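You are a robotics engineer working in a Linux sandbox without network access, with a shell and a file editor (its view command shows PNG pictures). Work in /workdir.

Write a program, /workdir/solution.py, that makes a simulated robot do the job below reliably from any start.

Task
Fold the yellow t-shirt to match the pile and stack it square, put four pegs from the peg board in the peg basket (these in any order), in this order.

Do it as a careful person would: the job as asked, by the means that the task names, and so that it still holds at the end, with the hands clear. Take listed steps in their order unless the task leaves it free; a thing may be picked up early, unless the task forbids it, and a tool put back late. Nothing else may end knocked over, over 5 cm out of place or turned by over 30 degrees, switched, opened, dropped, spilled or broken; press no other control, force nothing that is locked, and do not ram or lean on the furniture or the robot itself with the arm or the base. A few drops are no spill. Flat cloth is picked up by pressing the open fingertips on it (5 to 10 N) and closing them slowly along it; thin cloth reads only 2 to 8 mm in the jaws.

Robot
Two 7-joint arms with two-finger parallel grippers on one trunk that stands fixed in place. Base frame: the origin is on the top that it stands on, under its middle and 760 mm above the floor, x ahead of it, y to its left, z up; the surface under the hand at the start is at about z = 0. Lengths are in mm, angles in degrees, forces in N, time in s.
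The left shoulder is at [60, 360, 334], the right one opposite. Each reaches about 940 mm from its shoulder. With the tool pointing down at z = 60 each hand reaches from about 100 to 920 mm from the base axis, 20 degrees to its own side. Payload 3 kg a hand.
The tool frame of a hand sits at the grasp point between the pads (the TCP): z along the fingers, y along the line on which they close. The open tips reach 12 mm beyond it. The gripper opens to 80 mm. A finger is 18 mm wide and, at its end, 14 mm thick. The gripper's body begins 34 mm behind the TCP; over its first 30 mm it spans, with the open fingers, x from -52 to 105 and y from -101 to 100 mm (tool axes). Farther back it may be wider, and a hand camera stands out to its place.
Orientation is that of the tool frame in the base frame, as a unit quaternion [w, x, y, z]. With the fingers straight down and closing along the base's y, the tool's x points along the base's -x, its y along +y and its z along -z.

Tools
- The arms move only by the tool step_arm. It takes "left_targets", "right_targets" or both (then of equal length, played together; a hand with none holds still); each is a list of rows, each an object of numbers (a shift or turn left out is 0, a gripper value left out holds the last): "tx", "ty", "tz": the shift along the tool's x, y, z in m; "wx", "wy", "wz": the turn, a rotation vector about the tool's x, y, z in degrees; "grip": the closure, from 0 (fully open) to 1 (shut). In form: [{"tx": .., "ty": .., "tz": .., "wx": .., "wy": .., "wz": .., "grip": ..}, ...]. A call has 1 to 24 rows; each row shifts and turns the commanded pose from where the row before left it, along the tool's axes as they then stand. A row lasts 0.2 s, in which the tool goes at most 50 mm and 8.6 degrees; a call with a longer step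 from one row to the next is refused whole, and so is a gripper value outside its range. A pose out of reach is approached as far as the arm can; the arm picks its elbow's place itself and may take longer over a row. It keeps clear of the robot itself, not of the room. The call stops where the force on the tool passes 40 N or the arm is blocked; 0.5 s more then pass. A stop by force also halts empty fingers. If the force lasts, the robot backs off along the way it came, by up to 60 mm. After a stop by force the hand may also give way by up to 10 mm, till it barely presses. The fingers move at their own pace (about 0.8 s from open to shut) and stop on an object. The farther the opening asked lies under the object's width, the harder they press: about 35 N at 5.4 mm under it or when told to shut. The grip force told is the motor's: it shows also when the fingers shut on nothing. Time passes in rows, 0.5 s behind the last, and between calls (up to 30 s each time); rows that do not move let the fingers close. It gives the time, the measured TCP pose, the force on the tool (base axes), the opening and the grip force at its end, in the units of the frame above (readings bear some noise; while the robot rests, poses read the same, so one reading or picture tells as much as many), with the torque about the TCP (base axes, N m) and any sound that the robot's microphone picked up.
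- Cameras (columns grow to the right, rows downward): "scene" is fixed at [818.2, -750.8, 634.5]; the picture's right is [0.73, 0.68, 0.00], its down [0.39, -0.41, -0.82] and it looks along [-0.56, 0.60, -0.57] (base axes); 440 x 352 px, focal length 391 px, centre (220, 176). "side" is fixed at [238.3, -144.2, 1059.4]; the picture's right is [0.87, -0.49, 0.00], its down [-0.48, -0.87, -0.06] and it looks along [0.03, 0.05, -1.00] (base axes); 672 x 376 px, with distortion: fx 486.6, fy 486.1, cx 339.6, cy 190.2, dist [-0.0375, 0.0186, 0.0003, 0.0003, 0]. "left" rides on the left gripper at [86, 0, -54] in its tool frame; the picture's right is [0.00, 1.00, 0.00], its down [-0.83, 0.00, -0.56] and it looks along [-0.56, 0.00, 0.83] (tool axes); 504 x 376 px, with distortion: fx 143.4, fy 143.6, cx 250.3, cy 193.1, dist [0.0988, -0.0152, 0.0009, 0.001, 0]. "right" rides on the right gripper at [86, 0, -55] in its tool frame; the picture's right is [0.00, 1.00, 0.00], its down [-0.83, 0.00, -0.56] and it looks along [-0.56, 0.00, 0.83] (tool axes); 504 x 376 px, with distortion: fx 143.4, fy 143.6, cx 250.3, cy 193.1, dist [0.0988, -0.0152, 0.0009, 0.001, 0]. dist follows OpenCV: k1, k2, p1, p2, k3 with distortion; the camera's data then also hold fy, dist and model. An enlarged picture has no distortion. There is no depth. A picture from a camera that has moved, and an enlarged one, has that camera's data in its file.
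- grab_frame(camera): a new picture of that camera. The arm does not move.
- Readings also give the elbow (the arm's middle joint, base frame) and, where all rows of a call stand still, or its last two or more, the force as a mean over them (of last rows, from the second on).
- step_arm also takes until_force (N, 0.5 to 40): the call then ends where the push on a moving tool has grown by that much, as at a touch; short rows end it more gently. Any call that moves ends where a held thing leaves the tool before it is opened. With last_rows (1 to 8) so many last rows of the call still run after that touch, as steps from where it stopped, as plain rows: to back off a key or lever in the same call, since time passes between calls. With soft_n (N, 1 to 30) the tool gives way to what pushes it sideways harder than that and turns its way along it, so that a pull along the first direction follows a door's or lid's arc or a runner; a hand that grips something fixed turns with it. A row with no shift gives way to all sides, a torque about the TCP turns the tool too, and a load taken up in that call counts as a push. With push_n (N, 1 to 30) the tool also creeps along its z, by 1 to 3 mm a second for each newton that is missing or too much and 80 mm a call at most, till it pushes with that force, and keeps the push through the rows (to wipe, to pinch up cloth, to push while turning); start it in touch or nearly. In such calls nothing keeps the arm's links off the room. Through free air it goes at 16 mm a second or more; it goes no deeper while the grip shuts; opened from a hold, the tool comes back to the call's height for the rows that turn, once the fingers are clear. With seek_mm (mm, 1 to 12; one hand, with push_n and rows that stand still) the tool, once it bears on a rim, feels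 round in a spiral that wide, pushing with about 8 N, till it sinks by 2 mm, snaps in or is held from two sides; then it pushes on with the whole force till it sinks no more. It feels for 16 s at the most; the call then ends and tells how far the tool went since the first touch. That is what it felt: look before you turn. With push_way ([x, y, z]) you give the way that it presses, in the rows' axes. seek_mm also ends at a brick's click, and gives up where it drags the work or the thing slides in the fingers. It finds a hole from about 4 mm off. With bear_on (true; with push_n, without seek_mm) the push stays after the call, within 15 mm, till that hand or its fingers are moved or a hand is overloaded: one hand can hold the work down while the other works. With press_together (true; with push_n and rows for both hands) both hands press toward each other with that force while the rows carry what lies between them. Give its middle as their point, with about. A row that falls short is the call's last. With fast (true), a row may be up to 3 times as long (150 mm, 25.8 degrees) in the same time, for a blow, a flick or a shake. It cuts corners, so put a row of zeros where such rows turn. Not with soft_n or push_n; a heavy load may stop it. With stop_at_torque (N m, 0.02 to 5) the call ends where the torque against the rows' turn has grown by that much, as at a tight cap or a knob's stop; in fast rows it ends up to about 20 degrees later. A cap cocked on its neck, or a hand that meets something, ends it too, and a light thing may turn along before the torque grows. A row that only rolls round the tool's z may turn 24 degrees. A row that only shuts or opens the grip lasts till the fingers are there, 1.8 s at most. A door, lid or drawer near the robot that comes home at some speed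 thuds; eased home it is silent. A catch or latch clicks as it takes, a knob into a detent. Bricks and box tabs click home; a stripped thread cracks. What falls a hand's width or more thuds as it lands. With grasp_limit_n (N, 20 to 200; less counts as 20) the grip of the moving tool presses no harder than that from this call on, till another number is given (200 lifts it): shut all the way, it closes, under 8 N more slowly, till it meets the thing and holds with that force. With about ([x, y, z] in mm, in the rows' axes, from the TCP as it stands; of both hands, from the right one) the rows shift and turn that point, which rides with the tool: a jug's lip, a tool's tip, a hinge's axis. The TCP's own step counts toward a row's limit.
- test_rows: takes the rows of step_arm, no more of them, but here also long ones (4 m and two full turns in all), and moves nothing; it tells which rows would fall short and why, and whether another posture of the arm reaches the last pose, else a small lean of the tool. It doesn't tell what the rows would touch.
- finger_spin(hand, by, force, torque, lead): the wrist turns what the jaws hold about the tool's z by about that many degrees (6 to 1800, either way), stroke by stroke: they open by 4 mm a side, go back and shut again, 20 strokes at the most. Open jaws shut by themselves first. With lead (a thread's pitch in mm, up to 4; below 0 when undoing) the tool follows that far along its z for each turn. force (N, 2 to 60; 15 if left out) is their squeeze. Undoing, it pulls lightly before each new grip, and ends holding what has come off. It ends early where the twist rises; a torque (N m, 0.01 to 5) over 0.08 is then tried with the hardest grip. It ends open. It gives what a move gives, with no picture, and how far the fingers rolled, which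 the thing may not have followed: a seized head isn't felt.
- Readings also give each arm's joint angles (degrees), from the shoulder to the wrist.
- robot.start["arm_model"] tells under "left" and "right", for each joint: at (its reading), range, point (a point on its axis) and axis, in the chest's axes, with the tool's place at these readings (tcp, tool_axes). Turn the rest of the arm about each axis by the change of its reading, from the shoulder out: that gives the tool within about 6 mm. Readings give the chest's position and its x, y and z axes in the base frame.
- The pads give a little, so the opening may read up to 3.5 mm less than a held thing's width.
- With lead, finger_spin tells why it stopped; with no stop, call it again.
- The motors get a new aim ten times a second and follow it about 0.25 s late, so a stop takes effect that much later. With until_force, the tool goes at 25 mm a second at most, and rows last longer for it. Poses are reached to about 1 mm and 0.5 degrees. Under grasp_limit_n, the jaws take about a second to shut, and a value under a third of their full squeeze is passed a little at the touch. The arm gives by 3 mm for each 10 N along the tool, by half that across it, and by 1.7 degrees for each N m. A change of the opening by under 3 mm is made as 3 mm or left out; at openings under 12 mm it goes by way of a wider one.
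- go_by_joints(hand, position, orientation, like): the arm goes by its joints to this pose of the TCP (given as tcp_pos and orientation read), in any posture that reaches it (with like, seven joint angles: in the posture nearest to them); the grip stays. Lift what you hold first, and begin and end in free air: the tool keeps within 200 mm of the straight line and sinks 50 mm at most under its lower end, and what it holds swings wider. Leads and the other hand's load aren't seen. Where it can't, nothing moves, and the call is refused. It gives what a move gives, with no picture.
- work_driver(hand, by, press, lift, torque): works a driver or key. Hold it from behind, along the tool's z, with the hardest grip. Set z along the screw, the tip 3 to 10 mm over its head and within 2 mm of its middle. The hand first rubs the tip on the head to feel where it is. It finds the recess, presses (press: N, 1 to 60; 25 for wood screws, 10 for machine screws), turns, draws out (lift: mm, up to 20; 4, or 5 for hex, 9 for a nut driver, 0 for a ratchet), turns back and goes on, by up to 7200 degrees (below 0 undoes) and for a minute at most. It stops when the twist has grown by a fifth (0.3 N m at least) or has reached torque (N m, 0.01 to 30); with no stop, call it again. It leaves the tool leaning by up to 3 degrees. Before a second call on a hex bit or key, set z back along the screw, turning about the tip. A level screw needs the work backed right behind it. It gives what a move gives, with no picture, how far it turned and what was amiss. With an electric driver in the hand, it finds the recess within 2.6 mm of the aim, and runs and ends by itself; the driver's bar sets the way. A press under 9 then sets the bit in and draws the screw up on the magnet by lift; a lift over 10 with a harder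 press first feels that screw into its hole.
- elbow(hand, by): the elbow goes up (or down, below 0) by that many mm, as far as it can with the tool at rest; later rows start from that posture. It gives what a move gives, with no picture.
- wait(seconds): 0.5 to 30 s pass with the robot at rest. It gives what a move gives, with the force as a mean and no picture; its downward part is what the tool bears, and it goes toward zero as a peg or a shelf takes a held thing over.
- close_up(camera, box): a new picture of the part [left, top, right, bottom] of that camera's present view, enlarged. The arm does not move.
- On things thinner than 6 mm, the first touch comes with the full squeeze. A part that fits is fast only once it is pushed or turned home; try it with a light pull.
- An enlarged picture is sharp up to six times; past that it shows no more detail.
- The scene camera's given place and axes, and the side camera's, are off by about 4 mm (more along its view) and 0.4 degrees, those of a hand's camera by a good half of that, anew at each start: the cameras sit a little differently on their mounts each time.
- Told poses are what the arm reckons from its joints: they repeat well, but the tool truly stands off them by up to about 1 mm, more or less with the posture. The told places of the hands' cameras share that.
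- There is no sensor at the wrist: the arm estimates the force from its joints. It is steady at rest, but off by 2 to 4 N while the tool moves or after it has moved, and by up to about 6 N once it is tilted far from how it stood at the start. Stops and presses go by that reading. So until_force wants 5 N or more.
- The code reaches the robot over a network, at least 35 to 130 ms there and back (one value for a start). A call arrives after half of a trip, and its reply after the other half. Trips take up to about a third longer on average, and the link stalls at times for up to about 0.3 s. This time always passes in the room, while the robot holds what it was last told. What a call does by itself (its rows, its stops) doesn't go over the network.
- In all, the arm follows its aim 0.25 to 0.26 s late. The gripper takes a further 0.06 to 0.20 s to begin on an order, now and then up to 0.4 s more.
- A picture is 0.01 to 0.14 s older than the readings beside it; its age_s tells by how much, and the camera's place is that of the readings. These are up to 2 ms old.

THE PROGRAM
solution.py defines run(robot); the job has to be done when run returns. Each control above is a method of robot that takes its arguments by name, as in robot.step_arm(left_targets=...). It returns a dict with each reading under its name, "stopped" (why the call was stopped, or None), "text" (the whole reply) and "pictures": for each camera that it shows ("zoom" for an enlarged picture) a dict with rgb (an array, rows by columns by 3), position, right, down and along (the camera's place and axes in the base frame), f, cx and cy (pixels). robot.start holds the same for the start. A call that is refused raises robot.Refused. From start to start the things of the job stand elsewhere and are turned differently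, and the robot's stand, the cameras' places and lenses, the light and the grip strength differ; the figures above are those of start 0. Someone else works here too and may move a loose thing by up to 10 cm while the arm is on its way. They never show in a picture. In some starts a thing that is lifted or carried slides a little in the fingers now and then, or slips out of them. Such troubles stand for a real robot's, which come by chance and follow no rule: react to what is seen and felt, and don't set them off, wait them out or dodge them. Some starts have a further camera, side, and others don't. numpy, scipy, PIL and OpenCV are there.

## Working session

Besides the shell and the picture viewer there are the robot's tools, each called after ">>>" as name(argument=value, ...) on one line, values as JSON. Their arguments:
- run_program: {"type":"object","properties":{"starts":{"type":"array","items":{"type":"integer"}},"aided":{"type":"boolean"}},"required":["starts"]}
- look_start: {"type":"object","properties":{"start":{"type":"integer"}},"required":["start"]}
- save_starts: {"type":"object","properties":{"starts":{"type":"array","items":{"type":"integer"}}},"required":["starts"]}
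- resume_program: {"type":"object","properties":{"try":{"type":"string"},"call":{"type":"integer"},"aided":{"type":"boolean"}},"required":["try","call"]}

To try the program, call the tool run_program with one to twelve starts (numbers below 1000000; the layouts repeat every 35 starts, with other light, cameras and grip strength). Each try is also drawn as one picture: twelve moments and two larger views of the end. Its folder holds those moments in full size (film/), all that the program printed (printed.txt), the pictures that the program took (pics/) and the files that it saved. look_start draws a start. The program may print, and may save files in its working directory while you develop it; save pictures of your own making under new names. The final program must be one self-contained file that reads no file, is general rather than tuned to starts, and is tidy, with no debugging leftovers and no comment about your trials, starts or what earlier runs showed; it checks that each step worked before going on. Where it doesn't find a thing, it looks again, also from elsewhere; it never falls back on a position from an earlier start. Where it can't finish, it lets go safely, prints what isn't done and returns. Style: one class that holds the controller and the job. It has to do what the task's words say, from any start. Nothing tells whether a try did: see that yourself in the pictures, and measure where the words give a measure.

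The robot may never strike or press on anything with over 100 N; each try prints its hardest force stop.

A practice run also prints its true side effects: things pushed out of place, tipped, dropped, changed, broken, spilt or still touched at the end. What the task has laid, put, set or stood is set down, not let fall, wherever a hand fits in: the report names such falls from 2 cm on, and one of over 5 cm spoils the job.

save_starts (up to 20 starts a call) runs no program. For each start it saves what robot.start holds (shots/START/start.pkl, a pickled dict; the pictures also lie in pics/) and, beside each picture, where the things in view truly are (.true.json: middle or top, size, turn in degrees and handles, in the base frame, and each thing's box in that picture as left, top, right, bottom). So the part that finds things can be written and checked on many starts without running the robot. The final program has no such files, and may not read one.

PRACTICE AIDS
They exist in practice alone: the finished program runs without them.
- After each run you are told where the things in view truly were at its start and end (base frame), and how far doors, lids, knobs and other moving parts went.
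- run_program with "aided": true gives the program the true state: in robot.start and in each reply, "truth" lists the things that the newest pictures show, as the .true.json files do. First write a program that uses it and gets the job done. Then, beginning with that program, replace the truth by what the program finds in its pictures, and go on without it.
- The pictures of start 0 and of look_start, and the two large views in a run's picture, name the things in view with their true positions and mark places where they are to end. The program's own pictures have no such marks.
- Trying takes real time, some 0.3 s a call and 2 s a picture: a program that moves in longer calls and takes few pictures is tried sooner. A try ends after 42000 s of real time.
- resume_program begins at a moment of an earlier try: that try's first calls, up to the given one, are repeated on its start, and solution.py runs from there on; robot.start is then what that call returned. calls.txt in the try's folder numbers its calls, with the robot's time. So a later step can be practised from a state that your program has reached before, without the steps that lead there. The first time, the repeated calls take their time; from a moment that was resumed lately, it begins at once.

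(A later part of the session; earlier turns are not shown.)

```bash
cd /workdir; ls; wc src/*; cat src/a_geo.py
```

```text
build.py
dev
mo.py
mo2.py
mo3.py
mont.py
pics
runs
shots
solution.py
src
src_013
src_014
src_015
src_016
src_017
start0
tmp
  311  2094 14629 src/a_geo.py
  234  1407 12619 src/b_move.py
  488  3455 27907 src/c_cloth.py
  212  1334 11541 src/d_pegs.py
 1245  8290 66696 total
"""Folds the yellow t-shirt and stacks it on its pile, then puts the four pegs in their basket.

The shirt is shaken out and laid face down with its collar away from the robot. Its sides are folded in and its hem
is folded up. The packet is lifted by that fold and laid on the pile, which turns it over, so the collar is on top.
Everything is found in pictures of the hand cameras, redrawn as plans of the table. Units are mm and degrees.
"""
import contextlib
import itertools

import cv2
import numpy as np
from numpy.linalg import norm
from scipy import ndimage as ndi
from scipy.spatial.transform import Rotation

HANDS = ('left', 'right')
SIDE = {'left': 1.0, 'right': -1.0}
OTHER = {'left': 'right', 'right': 'left'}
SHOULDER = {'left': np.array([60.0, 360.0]), 'right': np.array([60.0, -360.0])}
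SHOULDER_HEIGHT = 334
WRIST_SPAN = (233, 690)
BODY = np.array([(x, y, -34) for x in (-40, 0, 40) for y in (-100, -50, 0, 50, 100)]
                + [(x, y, -38) for x in (75, 105) for y in (-25, 25)], float)

CELL = 2.0
ORIGIN = np.array([-40.0, -600.0])
GRID = np.dstack(np.meshgrid(ORIGIN[0] + CELL * np.arange(400), ORIGIN[1] + CELL * np.arange(600)))
X, Y = GRID[..., 0], GRID[..., 1]

SHIRT = np.array([(0, 155), (130, 155), (237, 181), (275, 210), (310, 236), (350, 185)], float)
FOLD = 92
PACKET = 226
PILE_TOP = 52
PILE_SIZE = np.array([224.0, 184.0])
BASKET_HALF = np.array([75.0, 65.0])
RIM = 50


def unit(v):
    return np.asarray(v, float) / max(norm(v), 1e-9)


def heading(deg):
    return np.array([np.cos(np.radians(deg)), np.sin(np.radians(deg))])


def axes(deg):
    return np.array([heading(deg), heading(deg + 90)])


def angle(v):
    return float(np.degrees(np.arctan2(v[1], v[0])))


def wrap(deg, near=0.0, period=360):
    return near + (deg - near + period / 2) % period - period / 2


def at(xy, z):
    return np.array([xy[0], xy[1], z], float)


def box(middle, half_x, half_y):
    return [at(np.add(middle, (x, y)), 0) for x in (-half_x, half_x) for y in (-half_y, half_y)]


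def attitude(yaw, lean):
    """Tool axes for fingers that point down, turned by yaw and leaning toward the level vector lean."""
    turn = Rotation.from_rotvec([lean[1], -lean[0], 0], degrees=True) * Rotation.from_euler('z', yaw, degrees=True)
    return turn.as_matrix() @ np.diag([-1.0, 1.0, -1.0])


def strain(hand, pos, lean):
    """By how much a pose puts the wrist too near to its shoulder or too far from it."""
    fingers = attitude(0, lean)[:, 2]
    flange = np.asarray(pos, float) - at(SHOULDER[hand], SHOULDER_HEIGHT) - 207 * fingers
    level = at(flange, 0)
    span = norm(flange - 88 * unit(level - fingers * (level @ fingers)))
    return max(WRIST_SPAN[0] - span, span - WRIST_SPAN[1], 0)


def off_stand(hand, pos, yaw, lean):
    """How far a gripper's body at a pose stays from the axis of that hand's arm stand."""
    return norm((pos + BODY @ attitude(yaw, lean).T)[:, :2] - SHOULDER[hand], axis=1).min()


def reachable(hand, pos, lean=(0, 0), way=None):
    """The lean nearest to the given one, changed along way, with which the arm reaches pos."""
    way = unit(pos[:2] - SHOULDER[hand]) if way is None else way
    leans = [np.asarray(lean, float) + k * way for k in sorted(range(-40, 41), key=abs)]
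    easy = next((tried for tried in leans if strain(hand, pos, tried) == 0), None)
    return min(leans, key=lambda tried: strain(hand, pos, tried)) if easy is None else easy


def project(pic, points):
    d = np.asarray(points, float) - pic['position']
    depth = d @ pic['along']
    depth = np.where(depth > 1.0, depth, np.nan)
    x, y = d @ pic['right'] / depth, d @ pic['down'] / depth
    if pic.get('dist') is not None:
        k1, k2, _, _, k3 = pic['dist']
        r = np.minimum(x * x + y * y, 4.5)
        x, y = np.array([x, y]) * (1 + r * (k1 + r * (k2 + r * k3)))
    return np.stack([pic['cx'] + pic['f'] * x, pic['cy'] + pic.get('fy', pic['f']) * y], -1)


def flatten(pic, z, grid=GRID):
    """A picture redrawn as a plan of the level z, and which of the plan's cells it shows."""
    uv = project(pic, np.dstack([grid, np.full(grid.shape[:2], float(z))]))
    u, v = np.moveaxis(np.nan_to_num(uv, nan=-9.0).astype(np.float32) - 0.5, 2, 0)
    height, width = pic['rgb'].shape[:2]
    seen = (u >= 0) & (u <= width - 1) & (v >= 0) & (v <= height - 1)
    return cv2.remap(pic['rgb'], u.copy(), v.copy(), cv2.INTER_LINEAR).astype(np.float32), seen


def tones(image, seen):
    """The warm cells (wood and the shirt), the blue ones, and of the warm ones the yellow and the red."""
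    bright = image.max(2)
    table = np.median(image[seen & (bright <= np.percentile(bright[seen], 25))], 0) + 8
    balanced, level = image / (table / table.mean()) ** 0.7, table.mean() - 8
    r, g, b = np.moveaxis(cv2.GaussianBlur(balanced, (0, 0), 0.6), 2, 0)
    warm = seen & (r - b > 0.36 * r) & (r - b > 0.3 * level + 8)
    blue = seen & (b - r > 0.22 * b) & (b > 1.3 * level + 10)
    tint = np.log(cv2.GaussianBlur(balanced, (0, 0), 1.0) + 4) @ (-1.4, 2.4, -1)
    return warm & (r - b > 0.45 * level + 8), blue, warm & (tint > 0.28), warm & (tint < -0.4)


def disc(mm):
    n = 2 * int(round(mm / CELL)) + 1
    return cv2.getStructuringElement(cv2.MORPH_ELLIPSE, (n, n))


def grow(mask, *steps):
    for mm in steps:
        mask = (cv2.dilate if mm > 0 else cv2.erode)(mask.astype(np.uint8), disc(abs(mm))) > 0
    return mask


def area(mask):
    return float(mask.sum()) * CELL ** 2


def parts(mask, least):
    """The connected parts of a mask that have at least that area, the largest first."""
    labels, n = ndi.label(mask)
    sizes = np.bincount(labels.ravel(), minlength=n + 1)[1:] * CELL ** 2
    return [ndi.binary_fill_holes(labels == i + 1) for i in np.argsort(-sizes) if sizes[i] >= least]


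def sample(plan, points):
    cells = (np.asarray(points, float) - ORIGIN) / CELL
    values = ndi.map_coordinates(plan.astype(np.float32), cells.reshape(-1, 2).T[::-1], order=1)
    return values.reshape(cells.shape[:-1])


def window(mask, origin, direction, lengths, widths):
    """A mask sampled in a turned frame: one row for each length along the direction, one column for each width."""
    return sample(mask, origin + np.dstack(np.meshgrid(lengths, widths, indexing='ij')) @ axes(direction)) > 0.5


def outline(mask):
    rings = cv2.findContours(mask.astype(np.uint8), cv2.RETR_EXTERNAL, cv2.CHAIN_APPROX_NONE)[0]
    return max(rings, key=len)[:, 0] * CELL + ORIGIN


def inward(mask, tip, depth):
    points = GRID[mask]
    return tip + depth * unit(points[norm(points - tip, axis=1) < 42].mean(0) - tip)


def corners(mask, bluntest=0.43, radius=30):
    """Convex corners of a shape, each with the share of a disc round it that the shape fills."""
    ring, kernel = outline(mask), disc(radius).astype(np.float32)
    filled = sample(cv2.filter2D(mask.astype(np.float32), -1, kernel / kernel.sum()), ring)
    found = []
    for i in np.argsort(filled):
        if filled[i] < bluntest and filled[i] <= filled[norm(ring - ring[i], axis=1) < radius].min():
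            if all(norm(ring[i] - tip) > radius for tip, _ in found):
                found.append((ring[i], filled[i]))
    return found


def rectangle(mask, near, span):
    """Middle, direction and size of the rectangle that a shape's sides follow."""
    points, ring, fits = GRID[mask], outline(mask), []
    for direction in near + np.arange(-span, span + 0.1, 0.5):
        low, high = np.percentile(points @ axes(direction).T, [5, 95], axis=0)
        middle, half = (low + high) / 2, (high - low) / 1.8
        miss = np.minimum(abs((abs(ring @ axes(direction).T - middle) - half).max(1)), 10).mean()
        fits.append((miss, middle @ axes(direction), direction, 2 * half))
    return min(fits, key=lambda fit: fit[0])[1:]


def find_cloth(yellow, red):
    """The largest yellow thing, with its red print, or None."""
    found = parts(grow(yellow | grow(red, -2, 8, -6), 4, -4, -4, 6), 8000)
    return next((part for part in found if area(part & yellow) > 0.5 * area(part)), None)


def straight_ends(mask):
    """Pairs of corners that could end the hem: how unlike it they are, the corners, the way into the shirt."""
    for (p, sharp_p), (q, sharp_q) in itertools.combinations(corners(mask, 0.46), 2):
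        half, middle, way = norm(p - q) / 2, (p + q) / 2, angle(p - q) + 90
        if not 108 < half < 168:
            continue
        way += 180 * ((GRID[mask].mean(0) - middle) @ heading(way) < 0)
        inside = window(mask, middle, way, np.arange(14, 130, 8), np.linspace(14 - half, half - 14, 20)).mean()
        before = window(mask, middle, way, np.arange(-60, -22, 6), np.linspace(-half, half, 20)).mean()
        beside = max(window(mask, middle, way, np.arange(0, 130, 8), side * np.arange(175, 215, 5)).mean()
                     for side in (-1, 1))
        unlike = 1 - inside + before + beside + max(sharp_p + sharp_q - 0.6, 0) + abs(2 * half - 295) / 500
        yield unlike, p, q, way


def pattern(mask, hem, way):
    """A spread shirt's hem middle, axis and size, and how badly its far end fits a collar between shoulders."""
    lengths, widths = np.arange(-40, 480, CELL), np.arange(-260, 261, CELL)
    trunk = np.arange(30, 201, CELL)
    for _ in range(2):
        rows = window(mask, hem, way, trunk, widths)
        low, high = widths[rows.argmax(1)], widths[::-1][rows[:, ::-1].argmax(1)]
        slope, shift = np.polyfit(trunk, (low + high) / 2, 1)
        hem, way = hem + shift * heading(way + 90), way + np.degrees(np.arctan(slope))
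    shape = window(mask, hem, way, lengths, widths)
    near, far = lengths[shape.argmax(0)], lengths[::-1][shape[::-1].argmax(0)] * shape.any(0)
    fits = []
    for shift, tilt in itertools.product(range(-50, 51, 2), np.arange(-0.15, 0.16, 0.05)):
        span = abs(widths - shift) < 100
        u = widths[span] - shift
        rest = far[span] - tilt * u - np.interp(abs(u), [0, 25, 46, 60, 100], [0, 1, 9, -3, -17])
        fits.append((np.minimum(abs(rest - np.median(rest)), 15).mean() + 3 * abs(tilt), np.median(rest), shift))
    misfit, length, shift = min(fits)
    hem, neck = hem + np.median(near[abs(widths) < 110]) * heading(way), hem + (length, shift) @ axes(way)
    return dict(hem=hem, way=angle(neck - hem), length=norm(neck - hem), width=np.median(high - low), skew=shift,
                misfit=misfit)


def patch(middle, radius, step):
    ticks = np.arange(-radius, radius + step / 2, step)
    return np.dstack(np.meshgrid(middle[0] + ticks, middle[1] + ticks))


def find_basket(pic, near, radius, directions, edge):
    """Middle and long direction of the basket's rim, or None."""
    grid, eye = patch(near, radius + 100, CELL), pic['position']
    image, seen = flatten(pic, RIM, grid)
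    on_table = eye[0] + (grid[..., 0] - eye[0]) * eye[2] / (eye[2] - RIM) < edge - 7
    woven = np.where(seen & on_table, tones(image, seen)[0] * 2.0 - 1, 0).astype(np.float32)
    fits = []
    for direction in directions:
        out = norm(np.maximum(abs(patch((0, 0), 110, CELL) @ axes(direction).T) - (BASKET_HALF - 20), 0), axis=2) - 20
        zones = (0.5, out < 0), (1, abs(out + 4) < 4), (-1, abs(out - 4) < 4)
        kernel = sum(weight * zone / zone.sum() for weight, zone in zones).astype(np.float32)
        score = cv2.filter2D(woven, -1, kernel, borderType=cv2.BORDER_CONSTANT)
        score[norm(grid - near, axis=2) > radius] = 0
        cell = np.unravel_index(score.argmax(), score.shape)
        fits.append((score[cell], grid[cell], direction))
    score, middle, direction = max(fits, key=lambda fit: fit[0])
    return (middle, direction) if score > 1.2 else None


def finger_room(spot, yaw, gap, pegs):
    """How far the open fingers at a spot stay from the pegs."""
    tips = spot + [(x, side * (gap / 2 + y)) for x in (-9, 0, 9) for y in (0, 7, 14) for side in (-1, 1)] @ axes(yaw)
    return min(((abs((tips - middle) @ axes(way).T) - (44, 8)).max(1).min() for _, middle, way in pegs), default=99)


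def find_pegs(pic, grid, free, directions):
    """Pale, slotted bars of a peg's size on the free cells of a plan: (score, middle, direction), the clearest first."""
    step = grid[0, 1, 0] - grid[0, 0, 0]
    image, seen = flatten(pic, 24, grid)
    if not (seen & free).any():
        return []
    warm, _, yellow, _ = tones(image, seen)
    free = free & seen & ~grow(yellow, -8, 12)
    red, green, blue = np.moveaxis(np.log(image + 4), 2, 0)
    table = seen & (red <= np.percentile(red[seen], 20))
    chroma = green - blue - min(np.median((green - blue)[table]), 0.1)
    wood = free & (warm | (chroma > 0.2) & (red > np.median(red[table]) + 0.5))
    if wood.sum() * step ** 2 < 400:
        return []
    tint = np.clip(chroma / np.median(chroma[wood]) * 5 - 1.2, 0, 1) * free
    ground = np.median(blue[wood] if wood.sum() * step ** 2 > 7000 else blue[seen & free])
    pale = cv2.morphologyEx(np.clip(blue - ground, 0, 0.55) * tint, cv2.MORPH_CLOSE, disc(4 * CELL / step))
    lit = np.clip(red - np.median(red[wood]) + 0.6, 0, 0.7) * tint

    def mean(plan, length, width):
        inside = np.minimum(frame - (length[0], width[0]), (length[1], width[1]) - frame)
        kernel = np.clip(inside / step + 0.5, 0, 1).prod(2).astype(np.float32)
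        return cv2.filter2D(plan.astype(np.float32), -1, kernel / kernel.sum(), borderType=cv2.BORDER_CONSTANT)

    def slot(end):
        lengths = [np.sort(end * np.array(part)) for part in ((-4, 14), (14, 32), (-22, -8))]
        *dark, body = (mean(lit, length, (-1.5, 1.5)) for length in lengths)
        prongs = [mean(lit, length, side) - middle for length, middle in zip(lengths, dark) for side in ((-7, -3), (3, 7))]
        return np.clip(np.min([body - dark[0], *prongs], 0), 0, None)

    scores = []
    for direction in directions:
        frame = patch((0, 0), 60, step) @ axes(direction).T
        steps = [mean(pale, third, (-7, 7)) - np.maximum(mean(pale, third, (-18, -11)), mean(pale, third, (11, 18)))
                 for third in ((-42, -14), (-14, 14), (14, 42))]
        steps += [mean(pale, end, (-7, 7)) - mean(pale, past, (-7, 7))
                  for end, past in (((30, 42), (47, 56)), ((-42, -30), (-56, -47)))]
        scores.append(0.6 * np.mean(steps, 0) + 0.4 * np.min(steps, 0) + np.maximum(slot(1), slot(-1)))
    best, turn, found = np.max(scores, 0), np.argmax(scores, 0), []
    while best.max() > 0.2:
        cell = np.unravel_index(best.argmax(), best.shape)
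        found.append((best[cell], grid[cell], directions[turn[cell]]))
        best[(abs((grid - grid[cell]) @ axes(found[-1][2]).T) < (60, 20)).all(2)] = 0
    return found
```

```bash
cd /workdir; cat src/b_move.py; cat build.py; cat dev/v17.py
```

```text
class Job:
    """The controller of the two arms, and the job that they do. A step that fails raises RuntimeError."""

    def __init__(self, robot):
        self.robot = robot
        self.pose, self.yaw, self.lean = {}, {}, {}
        self.shut = dict.fromkeys(HANDS, False)
        self.read(robot.start)
        self.edge = self.things = self.room = self.lane = self.red = self.leaf = self.shading = self.basket = None
        self.mid = self.toe = 0.0
        self.ends, self.newer, self.hem_lays, self.turned = None, 0, 0, False
        self.shunned, self.missed = [], []

    # Moving the arms

    def read(self, reply):
        self.reading = reply
        for hand in HANDS:
            frame = Rotation.from_quat(np.roll(reply[hand + '_orientation'], -1)).as_matrix()
            self.pose[hand] = np.array(reply[hand + '_tcp_pos'], float), frame
            self.lean[hand] = unit(frame[:2, 2]) * np.degrees(np.arccos(np.clip(-frame[2, 2], -1, 1)))
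            closing = frame[:, 1] @ attitude(0, self.lean[hand])
            self.yaw[hand] = wrap(angle([closing[1], closing[0]]), -SIDE[hand] * 90)

    def tcp(self, hand):
        return self.pose[hand][0]

    def opening(self, hand):
        return self.reading[hand + '_gripper_width']

    def holds(self, hand):
        return self.shut[hand] and 0.5 < self.opening(hand) < 24 and self.reading[hand + '_grip_force'] > 2

    def play(self, tracks, **options):
        """Runs rows of (position, tool axes, opening) for each hand. Tells whether a wanted touch ended them."""
        for first in range(0, max(map(len, tracks.values())), 24):
            call, goals = dict(options), {}
            for hand, track in tracks.items():
                pos, frame = self.pose[hand]
                rows = call[hand + '_targets'] = []
                for next_pos, next_frame, gap in track[first:first + 24]:
                    shift = (next_pos - pos) @ frame / 1000
                    turn = Rotation.from_matrix(frame.T @ next_frame).as_rotvec(degrees=True)
                    if norm(shift) > 0.049 or norm(turn) > 8.4:
                        call['fast'] = True
                    rows.append(dict(zip(('tx', 'ty', 'tz', 'wx', 'wy', 'wz'), np.r_[shift, turn].round(7).tolist())))
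                    if gap is not None:
                        rows[-1]['grip'], self.shut[hand] = 1 - gap / 80, gap < 2
                    pos, frame = next_pos, next_frame
                goals[hand] = pos
            try:
                self.read(self.robot.step_arm(**call))
            except self.robot.Refused as refusal:
                raise RuntimeError(refusal) from None
            self.note('step', {k: v for k, v in call.items() if 'targets' not in k}, len(rows), goals)
            stopped = self.reading['stopped']
            if stopped and 'as was asked' in stopped:
                return True
            if stopped:
                raise RuntimeError(stopped)
            if 'push_n' not in options and any(norm(self.tcp(hand) - goals[hand]) > 15 for hand in tracks):
                raise RuntimeError('an arm fell short of its goal')
        return False

    def go(self, *legs, **options):
        """Runs straight legs, each {hand: dict(pos, yaw, lean, gap), 'speed': mm/s, 'rows': the fewest rows}."""
        tracks = {hand: [] for hand in HANDS if any(hand in leg for leg in legs)}
        now = {hand: np.r_[self.tcp(hand), self.yaw[hand], self.lean[hand]] for hand in tracks}
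        for leg in legs:
            goals, rows = dict(now), leg.get('rows', 1)
            for hand in tracks:
                goal = leg.get(hand, {})
                if 'pos' in goal:
                    lean = reachable(hand, goal['pos'], goal.get('lean', (0, 0)))
                    goals[hand] = np.r_[goal['pos'], goal.get('yaw', now[hand][3]), lean]
                step = goals[hand] - now[hand]
                rows = max(rows, int(np.ceil(max(norm(step[:3]) / (0.2 * leg.get('speed', 450)), norm(step[3:]) / 17))))
            for hand, track in tracks.items():
                for row in np.linspace(now[hand], goals[hand], rows + 1)[1:]:
                    lean = reachable(hand, row[:3], row[4:]) if (goals[hand] != now[hand]).any() else row[4:]
                    track.append((row[:3], attitude(row[3], lean), leg.get(hand, {}).get('gap')))
            now = goals
        return self.play(tracks, **options)

    def shifted(self, hands, by, speed):
        return dict({hand: dict(pos=self.tcp(hand) + by, lean=self.lean[hand]) for hand in hands}, speed=speed)

    def set_jaws(self, hands, gap):
        self.go({hand: dict(gap=gap) for hand in hands})

    def feel(self, leg):
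        """Lowers the hands along a slow leg until a touch is felt twice at one height, or to the leg's end."""
        hands, last = [hand for hand in HANDS if hand in leg], np.inf
        for _ in range(5):
            if not self.go(leg, until_force=5):
                return
            height = self.tcp(hands[0])[2]
            if last - height < 2.5:
                break
            last = height
            self.go(self.shifted(hands, (0, 0, 3), 50))
        self.go(self.shifted(hands, (0, 0, 1), 50))

    def repose(self, hand, pos, yaw, lean=(0, 0), gap=None):
        """Goes to a pose by the joints, ending with the elbow upright."""
        bearing = angle(pos[:2] - SHOULDER[hand])
        like = np.array([-SIDE[hand] * bearing, 15, 0, 125, 0, 50, SIDE[hand] * (yaw - bearing)])
        turn = np.roll(Rotation.from_matrix(attitude(yaw, reachable(hand, pos, lean))).as_quat(), 1)
        try:
            self.read(self.robot.go_by_joints(hand=hand, position=np.asarray(pos, float).tolist(),
                                              orientation=turn.tolist(), like=like.tolist()))
            self.note('step', 'joints', hand, {hand: pos})
        except self.robot.Refused:
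            self.note('refused', hand, pos)
            return
        if gap is not None and abs(self.opening(hand) - gap) > 3:
            self.set_jaws([hand], gap)

    def travel(self, *legs, twist=75):
        """Moves empty hands through free air, and mends the posture of an arm that has twisted on the way."""
        goals = {hand: legs[-1][hand] for hand in HANDS if hand in legs[-1]}
        try:
            self.go(*legs)
        except RuntimeError:
            if self.reading['stopped']:
                raise
        for _ in range(2):
            for hand, goal in goals.items():
                joints = self.reading[hand + '_joint angles']
                if norm(self.tcp(hand) - goal['pos']) > 15 or abs(joints[2]) > twist or abs(joints[4]) > 75:
                    self.repose(hand, **goal)
            if all(norm(self.tcp(hand) - goal['pos']) <= 15 for hand, goal in goals.items()):
                return
        raise RuntimeError('a hand cannot get to its place')

    @staticmethod
    def above(hand, spot, z=140):
        """A place over a spot, moved away from the hand's shoulder where the arm would be cramped."""
        least = SHOULDER[hand][0] + np.sqrt(max(335 ** 2 - (spot[1] - SHOULDER[hand][1]) ** 2, 0))
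        return np.array([np.clip(least, spot[0], spot[0] + 80), spot[1], z])

    @staticmethod
    def parked(hand):
        return dict(pos=np.array([400, SIDE[hand] * 400, 340]), yaw=-SIDE[hand] * 80, gap=40)

    def clear(self, **goals):
        """Lifts the hands off the work and takes them to their goals; a hand without a goal is parked."""
        goals = {hand: goals.get(hand, self.parked(hand)) for hand in HANDS}
        if all(norm(self.tcp(hand) - goal['pos']) < 10 for hand, goal in goals.items()):
            return
        low, legs = [hand for hand in HANDS if self.tcp(hand)[2] < 135], []
        if low:
            legs = [self.shifted(low, (0, 0, 35), 200), {h: dict(pos=self.above(h, self.tcp(h), 180)) for h in low}]
        if self.tcp('left')[1] - self.tcp('right')[1] < 140 or self.tcp('right')[1] > 0:
            apart = {h: np.clip(self.tcp(h) * (1, SIDE[h], 1), (290, 170, 280), (500, 900, 900)) for h in HANDS}
            legs.append({hand: dict(pos=pos * (1, SIDE[hand], 1)) for hand, pos in apart.items()})
        self.travel(*legs, goals)

    # Looking

    def photo(self, hand, points):
        """An enlarged picture of the part of a hand camera's view that holds the points, without the fingers."""
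        pos, frame = self.pose[hand]
        camera = dict(self.robot.start['pictures'][hand], position=pos + frame @ (86, 0, -54.5), right=frame[:, 1],
                      down=frame @ (-0.827, 0, -0.562), along=frame @ (-0.562, 0, 0.827))
        pixels = project(camera, points)
        low = np.clip(np.nanmin(pixels, 0), 2, (440, 160))
        high = np.clip(np.nanmax(pixels, 0), low + 40, (502, 230))
        reply = self.robot.close_up(camera=hand, box=np.r_[low, high].astype(int).tolist())
        self.saw(reply)
        return reply['pictures']['zoom']

    def overhead(self, middle, z, half_x, half_y):
        """A picture taken straight above a place by the left hand, with the right hand out of the way."""
        self.clear(left=dict(pos=at(np.subtract(middle, (20, 10)), z), yaw=-90, lean=(0, 15), gap=40))
        return self.photo('left', box(middle, half_x, half_y))

    def map_things(self, things):
        """Notes what stands on the table besides the shirt, the room round it, and the free lane in the middle."""
        self.things = np.any([*parts(things & (X > 150) & (X < self.edge - 12), 400), np.zeros_like(things)], 0)
        self.room = CELL * (ndi.distance_transform_edt(~self.things) - ndi.distance_transform_edt(self.things))
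        sides = Y[self.things & (X > 350)]
        self.lane = sides[sides < self.mid].max(initial=-300), sides[sides > self.mid].min(initial=300)
        self.mid = np.clip(np.mean(self.lane), -100, 100)

    def survey(self):
        """Finds the table's far edge and the things round the crumpled shirt."""
        for middle in (360, 0), (420, -60), (400, 80):
            image, seen = flatten(self.overhead(middle, 560, 300, 480), 5)
            warm, blue, yellow, red = tones(image, seen)
            heap = find_cloth(yellow, red)
            if heap is not None:
                rest = grow(warm | blue, 2, -2) & ~grow(heap, 22)
                rim = rest & (abs(Y) < 100) & (X > 480)
                if area(rim) > 800:
                    self.edge = np.median(X[rim])
                    self.map_things(rest)
                    self.note('edge', self.edge, 'lane', *self.lane)
                    self.keep('survey', image=image, mask=self.things)
                    return
        raise RuntimeError('the shirt and the edge of the table are not found')

    def look(self, z=6):
        """The shirt's outline on the table. Also notes its print, its shading, and where the other things stand now."""
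        for middle, width in ((360, self.mid), 320), ((360, self.mid), 520), ((400, 220), 420), ((400, -160), 420):
            pic = self.overhead(middle, 560, 300, width)
            image, seen = flatten(pic, z)
            warm, blue, yellow, red = tones(image, seen)
            cloth = find_cloth(yellow & (X < self.edge + 30), red)
            if cloth is not None and (width > 400 or seen[grow(cloth, 6)].all()):
                self.map_things(np.where(seen & ~grow(cloth, 12), grow(warm | blue, -2, 2), self.things))
                self.red = grow(cloth, -4) & red
                self.leaf = grow(cloth, -6) & grow(self.red, 30) & (image[..., 1] > image[..., 0])
                self.shading = ndi.gaussian_gradient_magnitude(np.log(image[..., 1] + 4), 1.5)
                self.show(pic, image, cloth)
                return cloth
        raise RuntimeError('the shirt is not found')

    def find_pile(self):
        """Middle and direction of the folded shirts."""
        near = np.array([390.0, 320.0])
        for shift in (0, 0), (0, 0), (60, -90), (40, 90):
            pic = self.overhead(near + shift, 480, 230, 230)
            image, seen = flatten(pic, PILE_TOP - 4)
            piles = parts(grow(tones(image, seen)[1] & (X < self.edge), 2, -6, 4), 15000)
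            if piles:
                pile = min(piles, key=lambda part: norm(GRID[part].mean(0) - near))
                near, way, size = rectangle(pile, 0, 44)
                self.note('pile', near, way, size, self.thing('folded blue'))
                self.keep('pile', pic, image, pile)
                if seen[grow(pile, 6)].all() and abs(size - PILE_SIZE + 18).max() < 25:
                    return near - 3 * heading(way), way
        raise RuntimeError('the pile is not found')

"""build.py final | dev [variants.py]"""
import sys, re
src = open('/workdir/src/a_geo.py').read() + '\n\n' + ''.join(open(f'/workdir/src/{n}.py').read() for n in ('b_move', 'c_cloth', 'd_pegs'))
if sys.argv[1] == 'final':
    src = re.sub(r"^ *self\.(note|keep|saw|show|blame|zoom|spy|peek|portrait)\(.*\n", '', src, flags=re.M)
    src = re.sub(r" or VARY\('once', False\)", '', src)
    src = re.sub(r"VARY\('\w+', ([^()]+)\)", r'\1', src)
    out = sys.argv[2] if len(sys.argv) > 2 else '/workdir/solution.py'
else:
    src = src.replace('class Job:', open('/workdir/dev/hooks.py').read() + open('/workdir/dev/key.py').read() + '\nclass Job(Debug):')
    src = src[:src.index('def run(robot):')] + open(sys.argv[2]).read() + '''
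def run(robot):
    st = KEY.get((round(robot.start['left_tcp_pos'][0]*10), round(robot.start['right_tcp_pos'][0]*10)))
    CHOICE.update(variant(st)); j = Job(robot); j.note('variant', st, CHOICE)
    try: main(j)
    except Exception:
        j.note(traceback.format_exc()); print('crash')
'''
    out = '/workdir/solution.py'
compile(src, 'solution.py', 'exec'); open(out, 'w').write(src); print(len(src.split('\n')), 'lines')
def variant(st):
    k={1:dict(),3:dict(),9:dict(),18:dict(run=140),26:dict(),28:dict(run=140),34:dict(run=140),5:dict(low=48),7:dict(),12:dict(run=140,low=48),21:dict(),19:dict()}.get(st,{})
    return dict(**k,attempts=2 if st in (1,3,18,28,34) else 1,looks=10,size=36,out=30)
def main(j):
    try:
        j.note('RESULT', j.fold_shirt())
    except RuntimeError: j.blame()
    if time.time()-j.t0<4800: print('pegs',j.basket_pegs())
    j.clear()
```

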